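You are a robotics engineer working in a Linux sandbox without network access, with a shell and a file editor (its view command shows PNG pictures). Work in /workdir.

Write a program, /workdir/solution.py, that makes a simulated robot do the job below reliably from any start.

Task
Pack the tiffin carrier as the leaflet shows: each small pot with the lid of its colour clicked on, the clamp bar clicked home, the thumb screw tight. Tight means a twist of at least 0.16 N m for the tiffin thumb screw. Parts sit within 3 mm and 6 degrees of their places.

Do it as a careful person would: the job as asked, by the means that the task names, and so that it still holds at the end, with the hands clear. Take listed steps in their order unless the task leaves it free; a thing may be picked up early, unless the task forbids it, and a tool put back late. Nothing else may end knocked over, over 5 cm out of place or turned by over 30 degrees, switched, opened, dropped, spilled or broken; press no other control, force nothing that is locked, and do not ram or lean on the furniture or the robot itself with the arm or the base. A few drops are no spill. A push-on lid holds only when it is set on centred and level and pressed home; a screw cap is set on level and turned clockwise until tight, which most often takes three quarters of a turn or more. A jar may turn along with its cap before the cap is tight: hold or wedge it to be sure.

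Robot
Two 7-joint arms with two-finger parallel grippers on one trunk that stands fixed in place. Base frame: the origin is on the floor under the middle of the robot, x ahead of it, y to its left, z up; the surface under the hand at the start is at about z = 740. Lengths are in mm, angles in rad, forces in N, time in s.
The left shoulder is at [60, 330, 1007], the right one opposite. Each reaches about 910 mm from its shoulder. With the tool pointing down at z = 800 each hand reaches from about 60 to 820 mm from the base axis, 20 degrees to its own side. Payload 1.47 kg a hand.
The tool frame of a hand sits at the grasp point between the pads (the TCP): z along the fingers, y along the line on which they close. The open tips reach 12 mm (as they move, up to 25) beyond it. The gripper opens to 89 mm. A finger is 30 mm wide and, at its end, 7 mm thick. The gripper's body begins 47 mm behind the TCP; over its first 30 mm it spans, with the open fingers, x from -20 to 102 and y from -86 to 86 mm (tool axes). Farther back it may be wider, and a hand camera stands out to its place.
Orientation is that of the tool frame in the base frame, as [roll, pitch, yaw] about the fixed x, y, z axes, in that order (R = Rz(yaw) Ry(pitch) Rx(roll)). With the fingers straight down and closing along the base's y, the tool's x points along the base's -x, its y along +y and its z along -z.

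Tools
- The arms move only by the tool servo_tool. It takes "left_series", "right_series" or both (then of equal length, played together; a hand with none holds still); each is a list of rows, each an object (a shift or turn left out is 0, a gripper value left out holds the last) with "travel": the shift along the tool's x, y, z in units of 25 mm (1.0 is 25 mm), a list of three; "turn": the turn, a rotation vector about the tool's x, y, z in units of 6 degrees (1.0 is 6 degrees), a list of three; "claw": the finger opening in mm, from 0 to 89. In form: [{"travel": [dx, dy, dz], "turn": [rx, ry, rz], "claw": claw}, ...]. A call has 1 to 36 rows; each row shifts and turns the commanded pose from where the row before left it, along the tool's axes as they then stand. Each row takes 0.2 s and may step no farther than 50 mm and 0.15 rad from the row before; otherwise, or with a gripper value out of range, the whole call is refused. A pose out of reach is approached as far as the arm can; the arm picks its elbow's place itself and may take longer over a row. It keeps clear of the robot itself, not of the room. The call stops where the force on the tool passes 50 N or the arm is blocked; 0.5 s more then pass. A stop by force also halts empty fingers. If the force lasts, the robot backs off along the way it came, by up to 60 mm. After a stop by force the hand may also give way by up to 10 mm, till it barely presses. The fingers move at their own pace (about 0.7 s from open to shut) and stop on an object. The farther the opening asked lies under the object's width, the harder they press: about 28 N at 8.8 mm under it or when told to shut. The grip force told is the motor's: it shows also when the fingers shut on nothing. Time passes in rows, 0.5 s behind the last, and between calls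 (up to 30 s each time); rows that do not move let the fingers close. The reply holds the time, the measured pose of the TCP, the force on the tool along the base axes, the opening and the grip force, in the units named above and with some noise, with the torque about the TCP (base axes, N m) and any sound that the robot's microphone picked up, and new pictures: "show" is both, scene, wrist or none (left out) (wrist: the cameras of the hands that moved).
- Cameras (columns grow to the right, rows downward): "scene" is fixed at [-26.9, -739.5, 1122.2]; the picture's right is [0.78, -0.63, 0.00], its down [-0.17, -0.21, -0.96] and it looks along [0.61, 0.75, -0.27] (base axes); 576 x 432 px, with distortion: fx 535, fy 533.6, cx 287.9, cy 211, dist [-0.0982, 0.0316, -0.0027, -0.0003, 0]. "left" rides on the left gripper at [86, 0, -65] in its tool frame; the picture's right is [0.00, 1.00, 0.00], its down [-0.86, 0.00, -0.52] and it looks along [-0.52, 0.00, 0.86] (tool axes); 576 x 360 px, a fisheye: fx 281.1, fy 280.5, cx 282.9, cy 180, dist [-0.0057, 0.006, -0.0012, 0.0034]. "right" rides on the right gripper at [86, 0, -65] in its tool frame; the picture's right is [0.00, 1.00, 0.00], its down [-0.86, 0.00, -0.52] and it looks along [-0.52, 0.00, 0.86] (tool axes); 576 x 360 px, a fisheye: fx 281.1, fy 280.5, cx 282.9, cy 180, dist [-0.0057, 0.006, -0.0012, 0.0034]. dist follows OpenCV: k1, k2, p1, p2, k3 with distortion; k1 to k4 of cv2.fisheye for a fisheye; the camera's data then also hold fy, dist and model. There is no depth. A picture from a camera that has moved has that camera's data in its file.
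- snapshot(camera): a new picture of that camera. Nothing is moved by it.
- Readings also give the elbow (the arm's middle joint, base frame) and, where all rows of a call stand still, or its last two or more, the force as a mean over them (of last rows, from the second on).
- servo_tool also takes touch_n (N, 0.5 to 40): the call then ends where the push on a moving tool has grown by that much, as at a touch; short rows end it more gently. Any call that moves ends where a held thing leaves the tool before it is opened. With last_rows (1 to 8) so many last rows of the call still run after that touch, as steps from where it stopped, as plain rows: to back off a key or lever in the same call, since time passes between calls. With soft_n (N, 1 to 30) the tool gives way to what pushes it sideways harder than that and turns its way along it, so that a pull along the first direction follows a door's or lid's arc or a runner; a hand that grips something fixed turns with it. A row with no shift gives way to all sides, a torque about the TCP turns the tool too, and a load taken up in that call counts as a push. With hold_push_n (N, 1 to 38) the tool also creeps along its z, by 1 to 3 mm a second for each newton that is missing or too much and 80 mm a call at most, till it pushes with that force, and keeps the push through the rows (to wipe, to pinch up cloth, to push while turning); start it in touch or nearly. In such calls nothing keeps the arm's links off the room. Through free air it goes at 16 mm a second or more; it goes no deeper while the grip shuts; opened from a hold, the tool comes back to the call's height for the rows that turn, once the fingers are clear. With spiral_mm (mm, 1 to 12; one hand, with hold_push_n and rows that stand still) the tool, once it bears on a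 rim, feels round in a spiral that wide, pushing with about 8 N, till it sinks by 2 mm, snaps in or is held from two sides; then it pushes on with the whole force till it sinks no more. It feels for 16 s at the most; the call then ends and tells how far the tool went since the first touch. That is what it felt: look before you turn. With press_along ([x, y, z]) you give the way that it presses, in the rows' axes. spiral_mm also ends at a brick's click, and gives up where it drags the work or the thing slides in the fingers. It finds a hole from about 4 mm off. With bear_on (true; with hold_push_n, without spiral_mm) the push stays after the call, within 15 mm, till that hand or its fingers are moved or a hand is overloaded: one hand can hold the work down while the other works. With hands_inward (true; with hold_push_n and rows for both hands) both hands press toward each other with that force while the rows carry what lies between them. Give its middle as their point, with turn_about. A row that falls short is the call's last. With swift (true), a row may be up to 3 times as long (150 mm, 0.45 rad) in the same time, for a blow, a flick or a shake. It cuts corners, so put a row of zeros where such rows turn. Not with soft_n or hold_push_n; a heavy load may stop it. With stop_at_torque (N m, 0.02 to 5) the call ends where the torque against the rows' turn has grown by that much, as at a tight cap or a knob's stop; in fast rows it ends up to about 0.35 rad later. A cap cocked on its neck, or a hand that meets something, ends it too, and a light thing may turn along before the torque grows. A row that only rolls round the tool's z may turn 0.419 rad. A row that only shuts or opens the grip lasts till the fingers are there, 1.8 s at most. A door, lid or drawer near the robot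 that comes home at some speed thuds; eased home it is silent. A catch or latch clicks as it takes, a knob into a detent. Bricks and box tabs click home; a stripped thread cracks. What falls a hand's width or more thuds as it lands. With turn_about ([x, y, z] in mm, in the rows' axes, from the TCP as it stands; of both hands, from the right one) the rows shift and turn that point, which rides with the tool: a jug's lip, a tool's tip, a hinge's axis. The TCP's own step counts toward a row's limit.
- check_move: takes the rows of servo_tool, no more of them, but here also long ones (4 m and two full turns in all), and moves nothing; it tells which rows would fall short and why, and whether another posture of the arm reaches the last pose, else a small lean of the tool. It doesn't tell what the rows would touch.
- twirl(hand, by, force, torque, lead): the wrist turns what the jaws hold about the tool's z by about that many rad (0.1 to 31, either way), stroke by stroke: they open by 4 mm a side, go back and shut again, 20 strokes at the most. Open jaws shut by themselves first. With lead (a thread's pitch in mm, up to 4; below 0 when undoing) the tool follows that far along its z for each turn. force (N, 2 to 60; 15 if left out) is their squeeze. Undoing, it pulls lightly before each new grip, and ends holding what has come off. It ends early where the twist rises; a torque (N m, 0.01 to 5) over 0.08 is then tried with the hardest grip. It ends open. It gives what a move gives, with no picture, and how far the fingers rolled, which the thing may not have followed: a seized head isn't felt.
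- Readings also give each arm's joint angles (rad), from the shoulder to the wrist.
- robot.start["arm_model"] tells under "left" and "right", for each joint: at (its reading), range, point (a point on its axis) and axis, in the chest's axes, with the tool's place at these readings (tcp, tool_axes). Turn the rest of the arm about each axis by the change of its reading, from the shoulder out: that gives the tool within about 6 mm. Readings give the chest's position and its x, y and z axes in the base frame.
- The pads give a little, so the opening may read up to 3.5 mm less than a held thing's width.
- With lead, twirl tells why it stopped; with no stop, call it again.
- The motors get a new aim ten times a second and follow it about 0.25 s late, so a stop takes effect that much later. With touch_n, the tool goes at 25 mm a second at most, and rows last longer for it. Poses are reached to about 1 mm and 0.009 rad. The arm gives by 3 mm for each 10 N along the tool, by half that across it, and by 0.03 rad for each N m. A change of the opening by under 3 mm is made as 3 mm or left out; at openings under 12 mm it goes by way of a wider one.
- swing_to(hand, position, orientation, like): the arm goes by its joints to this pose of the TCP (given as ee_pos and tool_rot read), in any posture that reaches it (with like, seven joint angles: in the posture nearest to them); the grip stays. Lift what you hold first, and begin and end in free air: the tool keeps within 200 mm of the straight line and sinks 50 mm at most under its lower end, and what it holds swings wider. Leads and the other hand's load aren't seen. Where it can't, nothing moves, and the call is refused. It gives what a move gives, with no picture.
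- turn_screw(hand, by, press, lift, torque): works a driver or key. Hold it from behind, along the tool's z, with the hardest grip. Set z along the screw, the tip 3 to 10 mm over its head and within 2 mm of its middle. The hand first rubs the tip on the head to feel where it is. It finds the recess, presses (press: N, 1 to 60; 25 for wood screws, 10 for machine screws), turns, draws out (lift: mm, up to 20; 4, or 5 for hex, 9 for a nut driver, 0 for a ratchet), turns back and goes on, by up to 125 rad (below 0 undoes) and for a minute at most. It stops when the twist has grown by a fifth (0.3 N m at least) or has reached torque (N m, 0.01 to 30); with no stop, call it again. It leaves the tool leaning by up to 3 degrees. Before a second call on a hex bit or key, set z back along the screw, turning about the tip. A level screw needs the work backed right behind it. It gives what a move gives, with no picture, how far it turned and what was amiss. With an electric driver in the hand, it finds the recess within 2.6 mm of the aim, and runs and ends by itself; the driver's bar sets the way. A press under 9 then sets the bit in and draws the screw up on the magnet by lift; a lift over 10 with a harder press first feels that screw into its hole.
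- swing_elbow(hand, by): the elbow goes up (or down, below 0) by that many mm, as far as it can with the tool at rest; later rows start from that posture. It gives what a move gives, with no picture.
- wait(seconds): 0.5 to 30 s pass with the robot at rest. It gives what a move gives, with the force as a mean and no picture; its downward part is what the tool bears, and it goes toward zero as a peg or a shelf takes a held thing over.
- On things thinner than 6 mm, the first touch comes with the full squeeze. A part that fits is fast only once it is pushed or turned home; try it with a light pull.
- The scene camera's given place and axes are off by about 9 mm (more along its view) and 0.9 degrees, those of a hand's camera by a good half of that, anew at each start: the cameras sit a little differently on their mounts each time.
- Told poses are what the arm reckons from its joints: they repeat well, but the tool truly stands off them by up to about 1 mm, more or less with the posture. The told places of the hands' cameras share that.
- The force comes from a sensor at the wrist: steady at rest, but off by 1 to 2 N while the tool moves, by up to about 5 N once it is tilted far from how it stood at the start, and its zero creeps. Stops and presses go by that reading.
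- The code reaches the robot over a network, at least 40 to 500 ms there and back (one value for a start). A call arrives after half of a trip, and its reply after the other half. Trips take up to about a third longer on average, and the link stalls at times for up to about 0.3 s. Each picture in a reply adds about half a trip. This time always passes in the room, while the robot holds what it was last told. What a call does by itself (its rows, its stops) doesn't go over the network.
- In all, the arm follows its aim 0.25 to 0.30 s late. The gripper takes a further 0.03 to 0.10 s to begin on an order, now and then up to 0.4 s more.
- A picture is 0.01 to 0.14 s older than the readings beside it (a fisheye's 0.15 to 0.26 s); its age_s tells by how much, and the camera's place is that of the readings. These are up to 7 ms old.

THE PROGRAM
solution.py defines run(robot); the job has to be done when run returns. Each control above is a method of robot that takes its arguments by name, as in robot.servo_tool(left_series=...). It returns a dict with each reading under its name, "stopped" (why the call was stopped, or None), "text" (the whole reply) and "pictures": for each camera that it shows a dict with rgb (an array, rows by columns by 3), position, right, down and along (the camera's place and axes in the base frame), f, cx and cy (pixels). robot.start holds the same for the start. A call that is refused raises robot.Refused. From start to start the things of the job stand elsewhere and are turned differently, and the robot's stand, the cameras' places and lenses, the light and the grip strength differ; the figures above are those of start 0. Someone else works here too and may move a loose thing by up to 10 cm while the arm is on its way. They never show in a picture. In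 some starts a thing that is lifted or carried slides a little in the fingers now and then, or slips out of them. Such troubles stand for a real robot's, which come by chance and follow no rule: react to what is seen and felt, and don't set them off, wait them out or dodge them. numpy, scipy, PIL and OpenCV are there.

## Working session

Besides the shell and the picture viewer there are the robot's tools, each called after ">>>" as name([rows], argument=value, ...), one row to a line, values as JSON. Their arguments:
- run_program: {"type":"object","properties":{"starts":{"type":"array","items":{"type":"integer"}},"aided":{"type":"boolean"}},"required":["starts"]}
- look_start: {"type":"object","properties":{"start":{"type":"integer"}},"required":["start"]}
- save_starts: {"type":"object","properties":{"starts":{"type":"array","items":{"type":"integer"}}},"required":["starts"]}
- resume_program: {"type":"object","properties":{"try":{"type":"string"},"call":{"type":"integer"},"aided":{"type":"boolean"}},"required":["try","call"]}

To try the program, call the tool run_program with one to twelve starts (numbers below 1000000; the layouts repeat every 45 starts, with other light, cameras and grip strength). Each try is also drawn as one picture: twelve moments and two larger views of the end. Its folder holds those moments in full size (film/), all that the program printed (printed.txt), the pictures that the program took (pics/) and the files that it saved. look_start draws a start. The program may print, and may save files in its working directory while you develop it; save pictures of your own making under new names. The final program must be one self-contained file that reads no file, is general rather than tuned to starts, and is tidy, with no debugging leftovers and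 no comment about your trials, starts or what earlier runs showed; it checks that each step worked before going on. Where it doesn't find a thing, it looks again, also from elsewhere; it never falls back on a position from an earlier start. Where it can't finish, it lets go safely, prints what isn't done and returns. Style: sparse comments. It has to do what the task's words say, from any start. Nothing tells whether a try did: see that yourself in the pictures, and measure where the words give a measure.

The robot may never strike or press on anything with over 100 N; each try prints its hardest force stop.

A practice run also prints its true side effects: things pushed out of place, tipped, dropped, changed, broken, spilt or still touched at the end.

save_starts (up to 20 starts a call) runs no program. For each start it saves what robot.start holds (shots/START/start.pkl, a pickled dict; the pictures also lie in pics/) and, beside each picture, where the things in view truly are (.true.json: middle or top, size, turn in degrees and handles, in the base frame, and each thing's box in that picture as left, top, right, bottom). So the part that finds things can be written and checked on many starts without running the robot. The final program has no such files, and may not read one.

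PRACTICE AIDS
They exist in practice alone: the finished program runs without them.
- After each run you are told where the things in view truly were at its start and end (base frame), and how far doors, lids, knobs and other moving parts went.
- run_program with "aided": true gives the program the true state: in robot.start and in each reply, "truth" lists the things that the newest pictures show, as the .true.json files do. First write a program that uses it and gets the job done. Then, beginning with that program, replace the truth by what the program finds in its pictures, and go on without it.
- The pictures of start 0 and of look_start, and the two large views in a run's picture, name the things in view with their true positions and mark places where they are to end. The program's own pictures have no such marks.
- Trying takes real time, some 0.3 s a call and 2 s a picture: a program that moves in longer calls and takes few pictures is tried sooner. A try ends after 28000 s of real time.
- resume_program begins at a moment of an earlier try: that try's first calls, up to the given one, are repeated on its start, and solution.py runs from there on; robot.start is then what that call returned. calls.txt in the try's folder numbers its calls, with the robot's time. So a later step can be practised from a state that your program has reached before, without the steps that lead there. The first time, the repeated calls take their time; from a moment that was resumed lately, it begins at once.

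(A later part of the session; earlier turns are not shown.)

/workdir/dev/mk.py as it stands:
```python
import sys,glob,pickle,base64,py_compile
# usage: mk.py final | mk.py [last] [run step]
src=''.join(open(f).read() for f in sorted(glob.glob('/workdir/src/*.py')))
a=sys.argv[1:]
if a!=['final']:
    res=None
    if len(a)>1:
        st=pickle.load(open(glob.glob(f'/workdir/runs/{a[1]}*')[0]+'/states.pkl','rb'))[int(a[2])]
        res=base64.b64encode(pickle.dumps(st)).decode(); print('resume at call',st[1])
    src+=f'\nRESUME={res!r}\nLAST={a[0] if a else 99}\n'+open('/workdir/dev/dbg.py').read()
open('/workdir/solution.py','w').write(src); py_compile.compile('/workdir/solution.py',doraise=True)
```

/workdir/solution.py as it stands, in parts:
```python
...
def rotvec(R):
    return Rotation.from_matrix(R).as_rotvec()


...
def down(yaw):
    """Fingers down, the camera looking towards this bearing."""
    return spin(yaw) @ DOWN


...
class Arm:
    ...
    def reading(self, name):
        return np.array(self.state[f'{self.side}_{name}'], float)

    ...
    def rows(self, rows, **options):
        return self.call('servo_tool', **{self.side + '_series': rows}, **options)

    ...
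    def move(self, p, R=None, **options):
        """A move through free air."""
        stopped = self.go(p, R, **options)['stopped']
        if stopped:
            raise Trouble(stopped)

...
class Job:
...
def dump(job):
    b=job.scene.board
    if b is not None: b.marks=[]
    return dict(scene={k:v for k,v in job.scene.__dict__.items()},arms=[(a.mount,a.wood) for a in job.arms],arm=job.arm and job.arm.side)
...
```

```bash
cd /workdir && cut -c1-210 runs/020_start1/log.txt | grep -v '^  shot' | sed -n '28,330p' | head -c 29000
```

```text
  c26 r servo n6  p [ 452.    91.8 1011.4] yaw -90 lean 0 F [-0.2 -0.2 -0.1] w 88.8 0.1 q7 -0.7  
  c27 r servo n1 {'show': 'wrist'} p [ 451.8   91.8 1010.3] yaw -90 lean 0 F [-0.4 -0.2 -0.1] w 88.8 0.0 q7 -0.7  
  c28 r servo n23  p [ 451.3   92.9 1010.7] yaw 90 lean 0 F [-0.5 -0.2  0. ] w 88.8 0.0 q7 2.4  
  c29 r servo n1 {'show': 'wrist'} p [ 451.2   92.5 1011. ] yaw 90 lean 0 F [-0.2  0.   0.1] w 88.8 0.1 q7 2.4  
  c30 r servo n12  p [ 339.2 -399.9 1059.7] yaw 180 lean 0 F [0.  0.2 0.4] w 88.8 0.0 q7 0.2  
  c31 l servo n12  p [ 399.8  380.4 1009.9] yaw 90 lean 0 F [-0.2 -0.2  0. ] w 88.8 0.1 q7 -1.5  
  c32 l servo n3  p [399.4 380.8 899.9] yaw 90 lean 0 F [-0.3  0.2 -0.7] w 88.8 0.1 q7 -1.5  
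  c33 l servo n1 {'show': 'wrist'} p [399.  380.7 900.9] yaw 90 lean 0 F [-0.2  0.2 -0.9] w 88.8 0.0 q7 -1.5  
  c34 l servo n12  p [400.7 379.8 899.2] yaw 180 lean 0 F [-0.4  0.3 -0.6] w 88.8 0.0 q7 -0.0  
  c35 l servo n1 {'show': 'wrist'} p [400.8 379.8 899.1] yaw 180 lean 0 F [-0.2  0.1 -0.8] w 88.8 0.1 q7 -0.0  
  c36 l servo n12  p [399.3 381.  900.1] yaw -90 lean 0 F [-0.4  0.4  0. ] w 88.8 0.1 q7 1.5  
  c37 l servo n1 {'show': 'wrist'} p [399.4 381.  900.1] yaw -90 lean 0 F [-0.6  0.4  0.1] w 88.8 0.0 q7 1.5  
  c38 l servo n4  p [ 399.3  380.7 1010.1] yaw -90 lean 0 F [-0.2  0.2 -0.4] w 88.8 0.1 q7 1.5  
  c39 l servo n7  p [ 451.1   91.7 1010.6] yaw -90 lean 0 F [-0.5  0.  -0.5] w 88.8 0.1 q7 2.1  
  c40 l servo n1 {'show': 'wrist'} p [ 450.9   91.4 1010.6] yaw -90 lean 0 F [-0.2  0.2 -0.6] w 88.8 0.0 q7 2.1  
  c41 l servo n23  p [ 449.7   89.3 1010.6] yaw 90 lean 0 F [-0.2  0.4 -0.4] w 88.8 0.1 q7 -1.0  
  c42 l servo n1 {'show': 'wrist'} p [ 449.8   89.4 1010.6] yaw 90 lean 0 F [-0.2  0.2 -0.4] w 88.8 0.0 q7 -1.0  
    take rice tin [542.9 249.1 752. ] err [-0.1  0.1  0.5] dyaw 0.1 tilt 0/0 sc 0.99 n 1065
    take dal tin [512.1 432.8 752. ] err [ 0.1 -0.2  0.5] dyaw -0.1 tilt 0/0 sc 0.97 n 1140
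    take egg curry tin [310.5 512.9 752. ] err [ 0.5 -0.1  0.5] dyaw 0.1 tilt 0/0 sc 0.97 n 396
    take divided tin [320.1 265.1 752. ] err [0.1 0.1 0.5] dyaw -0.1 tilt 0/0 sc 0.96 n 1138
    take lid [463.  -55.9 752. ] err [-0.   0.1  0. ] dyaw 0.0 tilt 0/0 sc 0.92 n 1668
    take first laddoo [ 288.  -330.5  752. ] err [-0.  -0.5  0. ] dyaw 0.0 tilt 0/0 sc 0.98 n 339
    take chutney pot lid [247.2   5.9 752. ] err [ 0.2 -0.1 -0.2] dyaw 0.0 tilt 0/0 sc 0.94 n 556
    take second laddoo [320.7   9.1 752. ] err [-0.3  0.1  0. ] dyaw 0.0 tilt 0/0 sc 0.92 n 536
    take pickle pot lid [ 417.2 -275.7  752. ] err [ 0.2  0.3 -0.2] dyaw 0.0 tilt 0/0 sc 0.81 n 432
    take chutney pot [266.7 127.9 752. ] err [-0.3 -0.1  0. ] dyaw 0.0 tilt 0/0 sc 0.68 n 947
    take pickle pot [ 328.9 -163.8  752. ] err [-0.1  0.2  0. ] dyaw 0.0 tilt 0/0 sc 0.67 n 999
    take thumb screw [ 278.6 -267.1  766.8] err [ 0.4 -1.3 -0.2] dyaw 0.0 tilt 90/90 sc 0.65 n 986
    take clamp bar [ 485.2 -254.8  762. ] err [0.2 0.2 0. ] dyaw 0.1 tilt 0/0 sc 0.88 n 2109
    search all missing []
    take frame [450.1  89.9 752. ] err [ 0.1 -0.1  0. ] dyaw 0.1 tilt 0/0 sc 0.92 n 954
    mount [-0.5  0.4 -0.4  2.  -1.4  1.  -0.1]
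    mount [-0.1  0.   0.5 -5.1 -0.8  3.5 -0.2]
    found frame [450.1  89.9 752. ] err [ 0.1 -0.1  0. ] dyaw 0.1 tilt 0/0
    found rice tin [543.1 249.1 752. ] err [0.1 0.1 0.5] dyaw 0.1 tilt 0/0
    found dal tin [512.2 432.9 752. ] err [ 0.2 -0.1  0.5] dyaw -0.0 tilt 0/0
    found egg curry tin [310.4 513.2 752. ] err [0.4 0.2 0.5] dyaw 0.1 tilt 0/0
    found divided tin [320.1 265.  752. ] err [0.1 0.  0.5] dyaw -0.0 tilt 0/0
    found pickle pot [ 329.  -163.7  752. ] err [0.  0.3 0. ] dyaw 0.0 tilt 0/0
    found chutney pot [267.3 127.9 752. ] err [ 0.3 -0.1  0. ] dyaw 0.0 tilt 0/0
    found pickle pot lid [ 417.2 -275.7  752. ] err [ 0.2  0.3 -0.2] dyaw 0.0 tilt 0/0
    found chutney pot lid [247.5   6.1 752. ] err [ 0.5  0.1 -0.2] dyaw 0.0 tilt 0/0
    found first laddoo [ 287.9 -330.4  752. ] err [-0.1 -0.4  0. ] dyaw 0.0 tilt 0/0
    found second laddoo [321.    8.7 752. ] err [-0.  -0.3  0. ] dyaw 0.0 tilt 0/0
    found lid [463.2 -55.6 752. ] err [0.2 0.4 0. ] dyaw 0.0 tilt 0/0
    found clamp bar [ 485.2 -254.8  762. ] err [0.2 0.2 0. ] dyaw 0.1 tilt 0/0
    found thumb screw [ 278.6 -267.1  766.8] err [ 0.4 -1.3 -0.2] dyaw 0.0 tilt 90/90
DONE 0 call 42 96s 
STEP 1 the rice tin in the frame
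    grasp rice tin [545.9 305.3 805.6] yaw 177 lean 0 True room 14.4
  c43 l servo n11  p [ 547.3  304.4 1008.9] yaw 177 lean 0 F [-0.3  0.  -1.3] w 19.7 0.0 q7 -0.0  
  c44 l servo n1 {'show': 'wrist'} p [ 547.   304.5 1008.8] yaw 177 lean 0 F [-0.4  0.  -0.9] w 19.7 0.1 q7 -0.0  
    take rice tin [542.9 248.5 752. ] err [-0.1 -0.5  0.5] dyaw 0.1 tilt 0/0 sc 1.00 n 190
    grasp rice tin [545.8 304.7 805.6] yaw 177 lean 0 True room 14.5
  c45 l servo n3  p [545.3 304.6 900.8] yaw 177 lean 0 F [-0.3  0.4 -0.1] w 19.7 0.1 q7 0.0  
  c46 l servo n1 {'show': 'wrist'} p [545.1 304.6 900.9] yaw 177 lean 0 F [-0.4  0.1 -0.5] w 19.7 0.2 q7 0.0  
    take rice tin [543.  248.6 752. ] err [ 0.  -0.4  0.5] dyaw 0.1 tilt 0/0 sc 1.00 n 357
    grasp rice tin [545.9 304.7 805.6] yaw 177 lean 0 True room 14.4
  c47 l servo n2  p [546.1 304.7 843.3] yaw 177 lean 0 F [-0.5  0.1 -0.7] w 19.7 0.0 q7 0.0  
  c48 l servo n1 {'show': 'wrist'} p [545.9 304.6 843.5] yaw 177 lean 0 F [-0.6  0.2 -0.9] w 19.7 0.1 q7 0.0  
    take rice tin [543.  248.6 752. ] err [ 0.  -0.4  0.5] dyaw 0.1 tilt 0/0 sc 0.98 n 324
    grasp rice tin [545.9 304.7 805.6] yaw 177 lean 0 True room 14.4
  c49 l servo n1  p [545.4 305.2 829.5] yaw 177 lean 0 F [ 0.  -0.1 -0.4] w 19.7 0.0 q7 0.0  
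  c50 l servo n1  p [546.4 304.4 829.7] yaw 177 lean 0 F [-0.4  0.  -0.8] w 19.7 0.1 q7 0.0  
  c51 l servo n1  p [546.4 304.6 829.8] yaw 177 lean 0 F [-0.2  0.3 -0.8] w 19.7 0.0 q7 0.0  
  c52 l servo n1  p [545.3 305.2 829.6] yaw 177 lean 0 F [-0.2  0.  -0.8] w 19.7 0.0 q7 0.0  
  c53 l servo n9 {'touch_n': 5} p [546.3 304.8 805.3] yaw 177 lean 0 F [-0.4  0.1 -0.4] w 19.7 0.0 q7 0.0  
  c54 l servo n1  p [546.6 304.7 805.3] yaw 177 lean 1 F [-0.4  0.   0.5] w 19.7 0.1 q7 0.0  
  c55 l servo n1  p [545.  304.4 805.6] yaw 177 lean 0 F [-0.5  0.3 -0.4] w 19.7 0.1 q7 0.0  
  c56 l servo n1  p [546.2 304.8 805.6] yaw 177 lean 0 F [-0.7  0.2 -0.3] w 19.7 0.1 q7 0.0  
  c57 l servo n1  p [546.1 304.6 805.6] yaw 177 lean 0 F [-0.3  0.  -0.5] w 19.7 0.0 q7 0.0  
  c58 l servo n1  p [546.1 304.7 805.6] yaw 177 lean 0 F [ 0.2  0.1 -0.6] w 5.7 27.4 q7 0.0  
  c59 l servo n4  p [546.6 304.4 830.8] yaw 177 lean 0 F [-0.2  0.4 -3.1] w 5.7 27.4 q7 0.0  
  c60 l servo n7  p [ 545.3  305.7 1025.9] yaw 177 lean 1 F [-0.6  0.2 -3.7] w 5.7 27.4 q7 0.0  
  c61 l servo n12  p [ 394.6   89.9 1027.1] yaw -90 lean 1 F [ 0.1  0.8 -3. ] w 5.7 27.1 q7 2.1  
  c62 l servo n1 {'show': 'wrist'} p [ 394.7   90.2 1027.6] yaw -90 lean 0 F [-0.3  0.3 -3.4] w 5.7 27.6 q7 2.1  
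    hold rice tin [-0.7 59.6 56.6] [2.8 0.6 1.3] [454.1  88.9 970.8] err [ 3.  -1.2 -2.7] dyaw 1.0 tilt 3/1
    carrier True frame [450.1  89.9 752. ] err [ 0.1 -0.1  0. ] dyaw 0.1 tilt 0/0
  c63 l servo n2 {'touch_n': 6} p [ 393.7   92.5 1023.3] yaw -91 lean 3 F [-0.5  0.3 -3.2] w 5.7 27.6 q7 2.1  
  c64 l servo n36 {'touch_n': 6} p [392.7  91.4 915.2] yaw -91 lean 3 F [ 0.3 -0.3 -3.7] w 5.7 27.6 q7 2.1  
  c65 l servo n30 {'touch_n': 6} p [391.4  90.3 825.4] yaw -91 lean 3 F [ 0.   0.1 -2.9] w 5.7 27.5 q7 2.2  
  c66 l servo n1  p [393.3  92.5 827.6] yaw -91 lean 3 F [-0.7 -0.4 -3.3] w 5.7 27.5 q7 2.1  
  c67 l servo n25 {'touch_n': 5} p [393.1  92.1 814.3] yaw -91 lean 2 F [-0.3  0.3 -1.3] w 5.7 27.7 q7 2.2 stopped in row 23 (left hand): the force on the tool changed by as much as was asked; the  
    lower True want [450.1  89.9 758.3] got [450.6  89.9 755.7]
  c68 l servo n1  p [393.2  91.9 814.4] yaw -91 lean 2 F [-0.8  0.1 -0.5] w 15.9 0.2 q7 2.2  
  c69 l servo n7  p [ 393.1   93.4 1009.2] yaw -91 lean 2 F [-0.6  0.3 -0.9] w 15.9 0.0 q7 2.1  
  c70 l servo n1 {'show': 'wrist'} p [ 393.2   92.9 1009.7] yaw -91 lean 2 F [-0.7  0.2 -0.7] w 15.9 0.0 q7 2.1  
    take rice tin [448.   91.2 758.3] err [-0.   0.2  0.8] dyaw -0.5 tilt 0/0 sc 0.78 n 190
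    take frame [446.8  89.7 752. ] err [-0.2 -0.3  0. ] dyaw 0.5 tilt 0/0 sc 0.82 n 388
DONE 1 call 70 78s [448.   91.2 758.3] err [-0.   0.2  0.8] dyaw -0.5 tilt 0/0
STEP 2 the dal tin in the frame
    grasp dal tin [487.6 483.5 805.6] yaw -154 lean 0 True room 35.5
  c71 l servo n9  p [ 486.9  484.9 1008.2] yaw -154 lean 1 F [-0.5  0.5 -0.1] w 20.0 0.2 q7 0.1  
  c72 l servo n1 {'show': 'wrist'} p [ 486.3  483.9 1007.8] yaw -154 lean 0 F [-0.3 -0.1 -0.8] w 20.0 0.1 q7 0.1  
    take dal tin [511.8 433.1 752. ] err [-0.2  0.1  0.5] dyaw 0.2 tilt 0/0 sc 1.00 n 190
    grasp dal tin [487.1 483.5 805.6] yaw -154 lean 0 True room 35.5
  c73 l servo n3  p [487.8 483.7 901.3] yaw -154 lean 0 F [-0.6  0.4  0.1] w 20.0 0.1 q7 0.1  
  c74 l servo n1 {'show': 'wrist'} p [487.6 483.7 900.5] yaw -154 lean 0 F [-0.6  0.1 -0.7] w 20.0 0.1 q7 0.1  
    take dal tin [511.9 433.  752. ] err [-0.1 -0.   0.5] dyaw 0.1 tilt 0/0 sc 1.00 n 355
    grasp dal tin [487.2 483.4 805.6] yaw -154 lean 0 True room 35.5
  c75 l servo n2  p [487.3 482.5 843.6] yaw -154 lean 0 F [-0.7  0.3 -1.2] w 20.0 0.0 q7 0.1  
  c76 l servo n1 {'show': 'wrist'} p [487.2 482.4 843.9] yaw -154 lean 0 F [-0.4  0.3 -0.9] w 20.0 0.0 q7 0.1  
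    take dal tin [512.  432.7 752. ] err [-0.  -0.3  0.5] dyaw 0.2 tilt 0/0 sc 0.99 n 322
    grasp dal tin [487.2 483.1 805.6] yaw -154 lean 0 True room 35.5
  c77 l servo n1  p [487.2 483.5 829.7] yaw -154 lean 0 F [-0.4 -0.2 -0.4] w 20.0 0.0 q7 0.1  
  c78 l servo n9 {'touch_n': 5} p [487.5 483.8 804.9] yaw -154 lean 0 F [-0.5  0.5 -1. ] w 20.0 0.0 q7 0.0  
  c79 l servo n1  p [486.4 482.9 806.3] yaw -154 lean 0 F [-0.6  0.1 -0.9] w 20.0 0.0 q7 0.0  
  c80 l servo n1  p [487.8 483.5 805.7] yaw -154 lean 0 F [-0.4  0.1 -0.7] w 20.0 0.1 q7 0.0  
  c81 l servo n1  p [487.2 482.3 805.9] yaw -154 lean 1 F [-0.2  0.1 -0.8] w 20.0 0.0 q7 0.1  
  c82 l servo n1  p [486.8 483.8 804.5] yaw -154 lean 0 F [-0.6  0.2 -0.4] w 20.0 0.1 q7 0.0  
  c83 l servo n1  p [486.9 483.8 804.7] yaw -154 lean 0 F [-1.2  0.3 -0.1] w 5.7 27.7 q7 0.0  
  c84 l servo n4  p [486.5 483.8 830.1] yaw -154 lean 0 F [-0.9  0.3 -3. ] w 5.7 27.6 q7 0.1  
  c85 l servo n7  p [ 486.9  483.8 1025.8] yaw -154 lean 0 F [-0.4 -0.3 -3.5] w 5.7 27.4 q7 0.1  
  c86 l servo n14  p [ 389.7   90.  1026.5] yaw -90 lean 1 F [-0.4  0.3 -3.5] w 5.7 27.5 q7 2.1  
  c87 l servo n1 {'show': 'wrist'} p [ 389.7   90.7 1026.8] yaw -90 lean 0 F [-0.7  0.2 -3.3] w 5.7 27.1 q7 2.1  
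    hold dal tin [ 0.1 57.7 54.4] [  -0.9    2.8 -179.8] [447.5  90.  972.5] err [ 0.7 -1.1 -1.1] dyaw 0.7 tilt 2/1
    carrier True rice tin [448.1  91.9 758.3] err [0.1 0.9 0.8] dyaw -0.5 tilt 0/0
  c88 l servo n3 {'touch_n': 6} p [ 391.4   91.5 1020.7] yaw -90 lean 2 F [-0.4 -0.2 -3.1] w 5.7 27.2 q7 2.1  
  c89 l servo n1  p [ 390.7   90.7 1020.4] yaw -91 lean 2 F [-0.4  0.1 -3.3] w 5.7 27.2 q7 2.1  
  c90 l servo n36 {'touch_n': 6} p [391.   89.3 912.1] yaw -91 lean 2 F [ 0.2  0.4 -2.5] w 5.7 26.9 q7 2.1  
  c91 l servo n16 {'touch_n': 6} p [390.7  89.  864.3] yaw -91 lean 2 F [-0.3  0.3 -2.9] w 5.7 26.8 q7 2.1  
  c92 l servo n1  p [390.5  90.5 864.5] yaw -91 lean 2 F [ 0.6 -0.2 -3.2] w 5.7 27.6 q7 2.1  
  c93 l servo n25 {'touch_n': 5} p [390.7  90.7 856.2] yaw -90 lean 2 F [-0.2  0.2 -3. ] w 5.7 27.4 q7 2.1 stopped in row 15 (left hand): the force on the tool changed by as much as was asked; the  
    lower True want [446.8  89.7 798.3] got [446.6  90.1 800. ]
  c94 l servo n1  p [390.5  90.6 856.1] yaw -90 lean 2 F [-0.7  0.5 -1. ] w 15.9 0.1 q7 2.1  
  c95 l servo n6  p [ 391.    91.  1009.7] yaw -90 lean 2 F [-0.5  0.5 -0.3] w 15.9 0.0 q7 2.1  
  c96 l servo n1 {'show': 'wrist'} p [ 390.7   89.9 1009.8] yaw -90 lean 2 F [-0.6  0.1 -0.3] w 15.9 0.1 q7 2.1  
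    take dal tin [446.5  89.7 798.3] err [ 1.5 -1.3 -2.2] dyaw 0.1 tilt 0/3 sc 0.80 n 188
    take frame [447.3  89.3 752. ] err [ 0.3 -0.7  0. ] dyaw 0.3 tilt 0/0 sc 0.88 n 292
DONE 2 call 96 54s [446.5  89.7 798.3] err [ 1.5 -1.3 -2.2] dyaw 0.1 tilt 0/3
STEP 3 the egg curry tin in the frame
    grasp egg curry tin [255.6 525.8 805.6] yaw -103 lean 0 True room 35.5
  c97 l servo n11  p [ 255.4  526.9 1009.4] yaw -103 lean 0 F [-0.7  0.3 -0.5] w 20.0 0.0 q7 0.9  
  c98 l servo n1 {'show': 'wrist'} p [ 256.2  526.7 1010.3] yaw -103 lean 0 F [-0.9  0.2 -0.8] w 20.0 0.0 q7 0.9  
    take egg curry tin [309.8 513.4 752. ] err [-0.2  0.4  0.5] dyaw -0.1 tilt 0/0 sc 1.00 n 192
    grasp egg curry tin [255.1 526.2 805.6] yaw -103 lean 0 True room 35.5
  c99 l servo n3  p [255.5 525.  900.1] yaw -103 lean 0 F [-0.6  0.2 -0.7] w 20.0 0.0 q7 0.9  
  c100 l servo n1 {'show': 'wrist'} p [255.6 524.9 900.2] yaw -103 lean 0 F [-0.6  0.2 -0.9] w 20.0 0.0 q7 0.9  
    take egg curry tin [310.  513.4 752. ] err [0.  0.4 0.5] dyaw -0.1 tilt 0/0 sc 1.00 n 359
    grasp egg curry tin [255.3 526.1 805.6] yaw -103 lean 0 True room 35.5
  c101 l servo n2  p [255.1 527.1 843.9] yaw -103 lean 0 F [-0.6  0.2 -0.5] w 20.0 0.1 q7 0.9  
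  c102 l servo n1 {'show': 'wrist'} p [255.  527.  843.9] yaw -103 lean 0 F [-0.6  0.2 -0.7] w 20.0 0.0 q7 0.9  
    take egg curry tin [310.1 513.3 752. ] err [0.1 0.3 0.5] dyaw -0.0 tilt 0/0 sc 0.98 n 515
    grasp egg curry tin [255.4 526.  805.6] yaw -103 lean 0 True room 35.5
  c103 l servo n1  p [255.6 526.3 829.6] yaw -103 lean 0 F [-0.5  0.3 -0.3] w 20.0 0.1 q7 0.9  
  c104 l servo n9 {'touch_n': 5} p [255.5 526.5 804.8] yaw -103 lean 0 F [-0.6  0.4 -0.6] w 20.0 0.1 q7 0.9  
  c105 l servo n1  p [255.  525.5 805.9] yaw -103 lean 0 F [-1.   0.4 -0.5] w 20.0 0.0 q7 0.9  
  c106 l servo n1  p [255.5 526.5 805.9] yaw -103 lean 0 F [-0.7  0.3 -0.5] w 20.0 0.1 q7 0.9  
  c107 l servo n1  p [255.2 525.4 804.9] yaw -103 lean 0 F [-0.8  0.5 -0.5] w 20.0 0.0 q7 0.9  
  c108 l servo n1  p [255.5 526.6 806. ] yaw -103 lean 0 F [-0.9  0.6 -0.6] w 20.0 0.1 q7 0.9  
  c109 l servo n1  p [255.5 526.4 805.8] yaw -103 lean 0 F [-1.2  0.2 -0.7] w 5.7 27.4 q7 0.9  
  c110 l servo n4  p [256.1 526.2 830.9] yaw -103 lean 0 F [-0.6  0.8 -3.8] w 5.7 27.3 q7 0.9  
  c111 l servo n7  p [ 254.6  526.3 1026.6] yaw -103 lean 0 F [-0.7  0.1 -3.1] w 5.7 27.5 q7 0.9  
  c112 l servo n16  p [ 392.2   90.9 1026.7] yaw -91 lean 0 F [-0.7  0.3 -3.5] w 5.7 27.1 q7 2.1  
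  c113 l servo n1 {'show': 'wrist'} p [ 392.    91.4 1026.6] yaw -91 lean 0 F [-0.9  0.2 -3.6] w 5.7 27.9 q7 2.1  
    hold egg curry tin [-0.6 57.5 55.7] [  -0.2    2.2 -179.5] [449.4  90.  970.8] err [ 1.9 -1.  -0.7] dyaw 0.7 tilt 1/1
    carrier True dal tin [446.5  89.7 798.3] err [ 1.5 -1.3 -2.2] dyaw 0.1 tilt 0/3
  c114 l servo n2 {'touch_n': 6} p [ 391.3   91.  1021.1] yaw -91 lean 2 F [-1.   0.3 -3.6] w 5.7 27.3 q7 2.1  
  c115 l servo n36 {'touch_n': 6} p [391.9  90.8 912.5] yaw -91 lean 1 F [-0.9  0.3 -3.3] w 5.7 27.6 q7 2.1  
  c116 l servo n3 {'touch_n': 6} p [391.5  91.  903.7] yaw -91 lean 2 F [-0.7  0.5 -3.6] w 5.7 27.2 q7 2.1  
  c117 l servo n1  p [391.3  91.1 905.7] yaw -91 lean 1 F [-0.8  0.6 -3.5] w 5.7 27.9 q7 2.1  
  c118 l servo n25 {'touch_n': 5} p [391.9  91.  897.2] yaw -91 lean 1 F [ 0.4  0.9 -2.6] w 5.7 27.7 q7 2.1 stopped in row 16 (left hand): the force on the tool changed by as much as was asked; the  
    lower True want [447.3  89.3 838.3] got [448.1  88.7 840.2]
  c119 l servo n1  p [391.9  91.  897.3] yaw -91 lean 1 F [-0.9  0.5 -0.4] w 15.9 0.1 q7 2.1  
  c120 l servo n4  p [ 391.3   91.6 1010.5] yaw -91 lean 1 F [-0.8  0.2 -0.6] w 15.9 0.1 q7 2.0  
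  c121 l servo n1 {'show': 'wrist'} p [ 391.4   91.4 1010.2] yaw -91 lean 1 F [-1.   0.4 -0.7] w 15.9 0.1 q7 2.0  
    take egg curry tin [447.8  89.6 838.3] err [ 0.8 -1.4 -1.2] dyaw -0.5 tilt 0/4 sc 0.73 n 186
    take frame [447.5  88.5 752. ] err [ 0.5 -1.5  0. ] dyaw 0.1 tilt 0/0 sc 0.75 n 188
DONE 3 call 121 41s [447.8  89.6 838.3] err [ 0.8 -1.4 -1.2] dyaw -0.5 tilt 0/4
STEP 4 the divided tin in the frame
    grasp divided tin [376.3 265.  805.6] yaw -90 lean 0 True room 35.5
  c122 l servo n4  p [ 377.   264.6 1009.4] yaw -90 lean 0 F [-0.9  0.1 -0.7] w 20.0 0.1 q7 1.7  
  c123 l servo n1 {'show': 'wrist'} p [ 377.   264.6 1009.4] yaw -90 lean 0 F [-0.9  0.1 -0.8] w 20.0 0.0 q7 1.7  
    take divided tin [320.1 265.1 752. ] err [0.1 0.1 0.5] dyaw -0.1 tilt 0/0 sc 1.00 n 192
    grasp divided tin [376.3 265.  805.6] yaw -90 lean 0 True room 35.5
  c124 l servo n3  p [376.7 264.3 900.7] yaw -90 lean 0 F [-1.2  0.5 -0.7] w 20.0 0.0 q7 1.7  
  c125 l servo n1 {'show': 'wrist'} p [376.6 264.3 901. ] yaw -90 lean 0 F [-1.1  0.2 -0.5] w 20.0 0.1 q7 1.7  
    take divided tin [320.2 264.9 752. ] err [ 0.2 -0.1  0.5] dyaw -0.2 tilt 0/0 sc 1.00 n 360
    grasp divided tin [376.4 264.7 805.6] yaw -90 lean 0 True room 35.5
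  c126 l servo n2  p [376.7 264.9 843.9] yaw -90 lean 0 F [-0.9  0.2 -0.4] w 20.0 0.0 q7 1.7  
  c127 l servo n1 {'show': 'wrist'} p [376.6 265.  843.8] yaw -90 lean 0 F [-1.   0.1 -0.5] w 20.0 0.2 q7 1.7  
    take divided tin [320.5 264.8 752. ] err [ 0.5 -0.2  0.5] dyaw -0.3 tilt 0/0 sc 0.94 n 325
    grasp divided tin [376.7 264.5 805.6] yaw -90 lean 0 True room 35.5
  c128 l servo n1  p [375.7 265.3 829.1] yaw -90 lean 0 F [-1.1  0.2 -0.9] w 20.0 0.0 q7 1.7  
  c129 l servo n1  p [376.8 264.9 830.1] yaw -90 lean 0 F [-1.2 -0.2 -0.6] w 20.0 0.0 q7 1.7  
  c130 l servo n1  p [376.6 263.9 829. ] yaw -90 lean 0 F [-1.1  0.2 -0.6] w 20.0 0.1 q7 1.7  
  c131 l servo n1  p [376.9 264.8 830.3] yaw -90 lean 0 F [-0.9  0.4 -1. ] w 20.0 0.1 q7 1.7  
  c132 l servo n9 {'touch_n': 5} p [377.1 264.1 806.1] yaw -90 lean 0 F [-0.8  0.2 -0.4] w 20.0 0.1 q7 1.7  
  c133 l servo n1  p [376.8 265.1 805.3] yaw -90 lean 0 F [-1.1  0.1 -0.3] w 20.0 0.0 q7 1.7  
  c134 l servo n1  p [376.2 264.5 805.5] yaw -90 lean 0 F [-1.6  0.  -0.7] w 20.0 0.0 q7 1.7  
  c135 l servo n1  p [377.  263.8 805.2] yaw -90 lean 0 F [-1.2  0.  -0.5] w 20.0 0.0 q7 1.7  
  c136 l servo n1  p [376.3 265.  805.9] yaw -90 lean 0 F [-1.1  0.3 -0.4] w 20.0 0.0 q7 1.7  
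  c137 l servo n1  p [376.4 265.  805.9] yaw -90 lean 0 F [-1.   0.5  0.3] w 5.7 27.2 q7 1.7  
  c138 l servo n4  p [376.9 265.  831.5] yaw -90 lean 0 F [-1.2  0.  -1.6] w 5.7 27.2 q7 1.7  
  c139 l servo n7  p [ 377.1  266.  1026.7] yaw -90 lean 0 F [-0.2  0.6 -1.9] w 5.7 26.6 q7 1.7  
  c140 l servo n23  p [ 392.4   88.8 1027.3] yaw 89 lean 1 F [-0.7  0.2 -2.1] w 5.7 27.4 q7 -1.0  
  c141 l servo n1 {'show': 'wrist'} p [ 392.1   88.8 1028. ] yaw 89 lean 1 F [-0.7  0.3 -2. ] w 5.7 27.4 q7 -1.0  
    hold divided tin [ -0.6 -56.6  56. ] [ -0.    2.1 180. ] [448.7  87.7 972.1] err [ 0.2  0.1 -1.4] dyaw 0.2 tilt 2/1
    carrier True egg curry tin [447.8  89.6 838.3] err [ 0.8 -1.4 -1.2] dyaw -0.5 tilt 0/4
  c142 l servo n3 {'touch_n': 6} p [ 392.1   88.  1021.3] yaw 89 lean 2 F [-1.1  0.4 -1.9] w 5.7 27.1 q7 -1.0  
  c143 l servo n1  p [ 392.3   89.4 1021.3] yaw 89 lean 1 F [-1.2  0.4 -2.1] w 5.7 26.7 q7 -1.0  
  c144 l servo n1  p [ 392.    88.5 1021.2] yaw 89 lean 1 F [-0.8  0.4 -1.7] w 5.7 27.0 q7 -1.0  
  c145 l servo n26 {'touch_n': 6} p [392.6  88.4 945.6] yaw 89 lean 2 F [-1.1  0.4 -1.9] w 5.7 28.1 q7 -1.0  
  c146 l servo n25 {'touch_n': 5} p [392.8  88.6 941.7] yaw 89 lean 2 F [-0.8  1.  -0.3] w 5.7 27.1 q7 -1.0 stopped in row 10 (left hand): the force on the tool changed by as much as was asked; the  
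  c147 l servo n19 {'touch_n': 7} p [392.6  88.8 941.4] yaw 89 lean 1 F [-0.6  0.9  0.2] w 5.7 27.1 q7 -1.0 stopped in row 7 (left hand): the force on the tool changed by as much as was asked; the c 
    lower False want [447.5  88.5 878.3] got [448.   88.2 884.3]
  c148 l servo n3  p [ 393.1   88.2 1030.8] yaw 89 lean 1 F [-0.7  0.4 -1.8] w 5.7 27.1 q7 -1.0  
  c149 l servo n1  p [ 392.7   88.3 1030.4] yaw 89 lean 1 F [-0.7  0.2 -1.8] w 5.7 26.7 q7 -1.0  
  c150 l servo n1 {'show': 'wrist'} p [ 392.7   88.3 1030.3] yaw 89 lean 1 F [-0.9  0.2 -1.8] w 5.7 26.8 q7 -1.0  
    hold divided tin [ -0.5 -56.5  56. ] [  0.2   2.  179.9] [448.   88.  973.2] err [ 0.  -0.  -1.3] dyaw 0.0 tilt 0/2
    carrier True egg curry tin [447.8  89.6 838.3] err [ 0.8 -1.4 -1.2] dyaw 0.5 tilt 0/4
  c151 l servo n4 {'touch_n': 6} p [ 391.2   88.9 1021. ] yaw 89 lean 1 F [-0.7  0.4 -1.9] w 5.7 26.8 q7 -1.0  
  c152 l servo n1  p [ 393.3   88.8 1021.6] yaw 89 lean 1 F [-0.7  0.4 -1.2] w 5.7 27.3 q7 -1.0  
  c153 l servo n1  p [ 391.9   89.4 1021. ] yaw 89 lean 1 F [-0.9  0.4 -1.6] w 5.7 26.9 q7 -1.0  
  c154 l servo n1  p [ 392.5   88.  1020.6] yaw 89 lean 1 F [-0.9  0.3 -1.6] w 5.7 26.9 q7 -1.0  
  c155 l servo n1  p [ 391.8   89.4 1021.9] yaw 89 lean 1 F [-0.5  0.5 -1.7] w 5.7 27.1 q7 -1.0  
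  c156 l servo n26 {'touch_n': 6} p [392.6  88.7 946.6] yaw 90 lean 1 F [-1.   0.5 -1.3] w 5.7 26.7 q7 -1.0  
  c157 l servo n1  p [392.6  88.9 945.3] yaw 89 lean 1 F [-1.3  0.1 -1.2] w 5.7 27.8 q7 -1.0  
  c158 l servo n24 {'touch_n': 5} p [392.6  88.7 941.8] yaw 89 lean 1 F [-1.2  0.9  0. ] w 5.7 27.1 q7 -1.0 stopped in row 10 (left hand): the force on the tool changed by as much as was asked; the  
  c159 l servo n19 {'touch_n': 7} p [392.5  88.8 941.4] yaw 89 lean 1 F [-0.7  1.   0.1] w 5.7 27.0 q7 -1.0 stopped in row 7 (left hand): the force on the tool changed by as much as was asked; the c 
    lower False want [447.5  88.5 878.3] got [447.8  88.1 884.2]
  c160 l servo n3  p [ 392.4   88.4 1030.7] yaw 89 lean 1 F [-0.6  0.2 -1.6] w 5.7 27.4 q7 -1.0  
  c161 l servo n1  p [ 392.5   88.2 1030.5] yaw 89 lean 1 F [-0.8  0.1 -1.7] w 5.7 27.4 q7 -1.0  
  c162 l servo n1 {'show': 'wrist'} p [ 392.5   88.2 1030.5] yaw 89 lean 1 F [-0.6  0.2 -1.8] w 5.7 27.3 q7 -1.0  
    hold divided tin [ -0.4 -56.5  55.9] [  -0.5   -2.  -180. ] [447.8  88.1 973.4] err [-0.2  0.1 -1.1] dyaw 0.2 tilt 0/1
    carrier True egg curry tin [447.8  89.6 838.3] err [ 0.8 -1.4 -1.2] dyaw 0.5 tilt 0/4
  c163 l servo n4 {'touch_n': 6} p [ 392.2   88.4 1021.1] yaw 89 lean 1 F [-0.9  0.  -1.7] w 5.7 27.5 q7 -1.0  
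  c164 l servo n26 {'touch_n': 6} p [393.   89.2 945.7] yaw 89 lean 1 F [-2.2 -0.4 -1.6] w 5.7 27.0 q7 -1.0  
  c165 l servo n1  p [392.5  88.2 945.7] yaw 89 lean 1 F [-0.7  0.3 -1.9] w 5.7 27.2 q7 -1.0  
  c166 l servo n1  p [392.5  88.3 945.3] yaw 89 lean 1 F [-0.9  0.5 -2. ] w 5.7 26.8 q7 -1.0  
  c167 l servo n25 {'touch_n': 5} p [392.6  89.2 941.4] yaw 89 lean 1 F [-0.1  1.  -1.3] w 5.7 27.1 q7 -1.0 stopped in row 10 (left hand): the force on the tool changed by as much as was asked; the  
  c168 l servo n19 {'touch_n': 7} p [393.3  88.9 941.4] yaw 89 lean 2 F [-1.   0.7  0.2] w 5.7 27.2 q7 -1.0 stopped in row 7 (left hand): the force on the tool changed by as much as was asked; the c 
    lower False want [447.5  88.5 878.3] got [448.3  88.6 884. ]
  c169 l servo n3  p [ 391.9   89.2 1031. ] yaw 89 lean 2 F [-0.4  0.2 -1.8] w 5.7 27.3 q7 -1.0  
  c170 l servo n1  p [ 392.6   88.  1030.4] yaw 89 lean 1 F [-1.2  0.4 -1.9] w 5.7 27.8 q7 -1.0  
  c171 l servo n1 {'show': 'wrist'} p [ 392.6   88.2 1030.2] yaw 89 lean 1 F [-1.1  0.5 -1.8] w 5.7 27.3 q7 -1.0  
    hold divided tin [  0.4 -56.1  55.1] [  0.8   1.3 179.8] [447.6  87.4 974. ] err [-0.3 -0.6 -0.5] dyaw 0.0 tilt 0/1
    carrier True egg curry tin [447.8  89.6 838.3] err [ 0.8 -0.4 -1.2] dyaw 0.5 tilt 0/4
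  c172 l servo n4 {'touch_n': 6} p [ 392.2   88.3 1020. ] yaw 89 lean 1 F [-1.1  0.2 -1.9] w 5.7 27.0 q7 -1.0  
  c173 l servo n1  p [ 392.8   89.7 1019.6] yaw 89 lean 1 F [-1.   0.3 -1.6] w 5.7 27.3 q7 -1.0  
  c174 l servo n1  p [ 391.9   88.9 1020.4] yaw 89 lean 1 F [-0.9  0.6 -2.1] w 5.7 27.6 q7 -1.0  
  c175 l servo n1  p [ 392.    88.9 1020.2] yaw 89 lean 1 F [-1.   0.5 -2. ] w 5.7 27.0 q7 -1.0  
  c176 l servo n26 {'touch_n': 6} p [392.1  89.8 943.7] yaw 89 lean 1 F [-1.2 -0.1 -1.6] w 5.7 27.3 q7 -1.0  
  c177 l servo n1  p [392.4  89.3 944.6] yaw 90 lean 1 F [-1.5  0.1 -1.9] w 5.7 26.8 q7 -1.0  
  c178 l servo n1  p [392.5  89.4 944.1] yaw 89 lean 1 F [-1.1  0.4 -1.6] w 5.7 27.0 q7 -1.0  
  c179 l servo n25 {'touch_n': 5} p [392.5  89.1 941.5] yaw 89 lean 1 F [-0.9  0.7  0.2] w 5.7 27.4 q7 -1.0 stopped in row 9 (left hand): the force on the tool changed by as much as was asked; the c 
  c180 l servo n21 {'touch_n': 7} p [392.3  89.2 940.7] yaw 89 lean 0 F [-0.9  1.1 -0.2] w 5.7 27.0 q7 -1.0 stopped in row 9 (left hand): the force on the tool changed by as much as was asked; the c 
    lower False want [447.5  88.5 878.3] got [447.9  87.8 885.1]
  !! TROUBLE 180 the divided tin does not go into its place
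Traceback (most recent call last):
  File "solution.py", line 1544, in run
    try: _run(robot)
         ~~~~^^^^^^^
  File "solution.py", line 1449, in run
    step(*args)
    ~~~~^^^^^^^
  File "solution.py", line 1531, in g
    r=f(*a)
  File "solution.py", line 1327, in stack
    self.put(lambda: (at(frame.p, level), frame.R @ half_turn), [964 - level, 10], 5, 3)
    ~~~~~~~~^^^^^^^^^^^^^^^^^^^^^^^^^^^^^^^^^^^^^^^^^^^^^^^^^^^^^^^^^^^^^^^^^^^^^^^^^^^^
  File "solution.py", line 1296, in put
    raise Trouble(f'the {hold.thing.name} does not go into its place')
<run_path>.Trouble: the divided tin does not go into its place

steps done 4 calls 180 shots 40 399s
```

View /workdir/runs/020_start1/film.png

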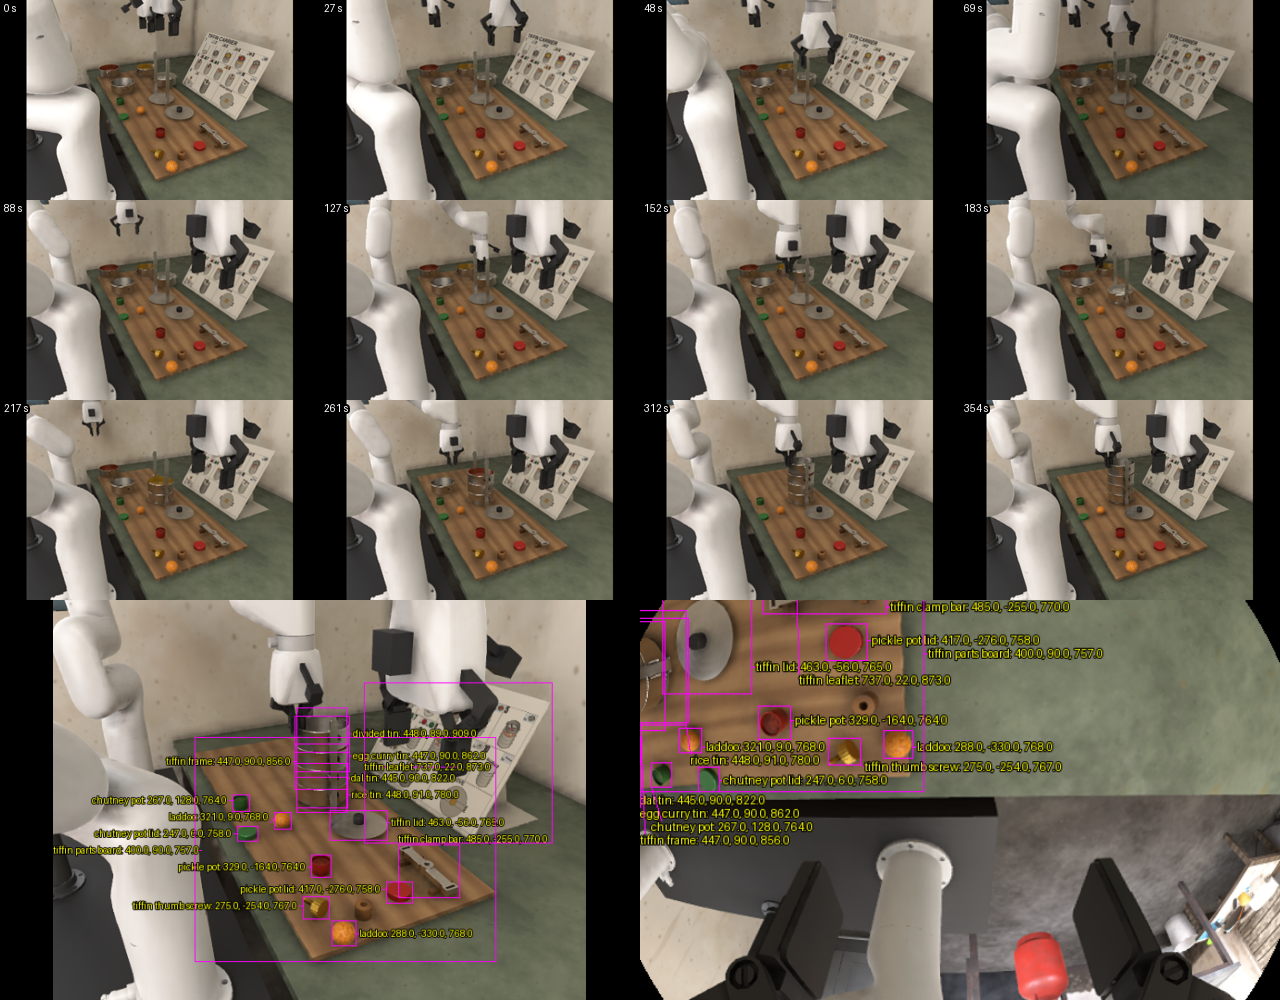

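```bash
cd /workdir && cat > /tmp/t.py <<'EOF'

import pickle
def run(robot):
    job=Job(robot); arm=job.left; rng=np.random.default_rng(0); rec=[]
    arm.move(np.array([400,330,1000.]),down(-np.pi/2))
    def do(d,n=1,**k):
        p,R=arm.p,arm.R
        arm.rows([{'travel':(R.T@d/25/n).tolist()}]*n,**k)
        rec.append((d,p,arm.p,rotvec(arm.R@R.T),arm.force,arm.reading('torque'),arm.q))
    for k in range(8): do(np.zeros(3))
    for k in range(8): do(np.zeros(3),3)
    for k in range(40): do(rng.normal(size=3)*[.6,.6,.3])
    for k in range(16): do(np.array([0,0,-4.]),4,touch_n=5)
    for k in range(8): do(np.array([0,0,40.*(-1)**k]),4)
    pickle.dump(rec,open('rec.pkl','wb'))
EOF
python3 dev/mk.py final && cat /tmp/t.py >> solution.py
```

```text
(no output)
```

>>> run_program(starts=[1], aided=true)

```text
start 1: the program ran to its end; ended at 93 s after 81 calls; force stops 0; side effects: none; picture: runs/021_start1/film.png
truly, at the start (base frame, mm): rice tin middle [543.0, 249.0, 774.0], turned 177.0 degrees; dal tin middle [512.0, 433.0, 774.0], turned -154.0 degrees; egg curry tin middle [310.0, 513.0, 774.0], turned -103.0 degrees; divided tin middle [320.0, 265.0, 774.0], turned -90.0 degrees; chutney pot middle [267.0, 128.0, 764.0], turned 131.0 degrees; laddoo middle [288.0, -330.0, 768.0], turned 47.0 degrees; pickle pot middle [329.0, -164.0, 764.0], turned -161.0 degrees; laddoo middle [321.0, 9.0, 768.0], turned 168.0 degrees; tiffin lid middle [463.0, -56.0, 765.0], turned 86.0 degrees; chutney pot lid middle [247.0, 6.0, 758.0], turned 12.0 degrees; pickle pot lid middle [417.0, -276.0, 758.0], turned -28.0 degrees; tiffin clamp bar middle [485.0, -255.0, 770.0], turned -90.0 degrees; tiffin thumb screw middle [273.0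, -255.0, 767.0], turned 116.0 degrees; tiffin frame middle [450.0, 90.0, 856.0], turned -90.0 degrees; tiffin parts board middle [400.0, 90.0, 757.0], turned -90.0 degrees; tiffin leaflet middle [737.0, 22.0, 873.0], turned -89.0 degrees
truly, at the end (base frame, mm): rice tin middle [543.0, 249.0, 774.0], turned 177.0 degrees; dal tin middle [512.0, 433.0, 774.0], turned -154.0 degrees; egg curry tin middle [310.0, 513.0, 774.0], turned -103.0 degrees; divided tin middle [320.0, 265.0, 774.0], turned -90.0 degrees; chutney pot middle [267.0, 128.0, 764.0], turned 131.0 degrees; laddoo middle [288.0, -330.0, 768.0], turned 47.0 degrees; pickle pot middle [329.0, -164.0, 764.0], turned -161.0 degrees; laddoo middle [321.0, 9.0, 768.0], turned 168.0 degrees; tiffin lid middle [463.0, -56.0, 765.0], turned 86.0 degrees; chutney pot lid middle [247.0, 6.0, 758.0], turned 12.0 degrees; pickle pot lid middle [417.0, -276.0, 758.0], turned -28.0 degrees; tiffin clamp bar middle [485.0, -255.0, 770.0], turned -90.0 degrees; tiffin thumb screw middle [273.0, -255.0, 767.0], turned 116.0 degrees; tiffin frame middle [450.0, 90.0, 856.0], turned -90.0 degrees; tiffin parts board middle [400.0, 90.0, 757.0], turned -90.0 degrees
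```

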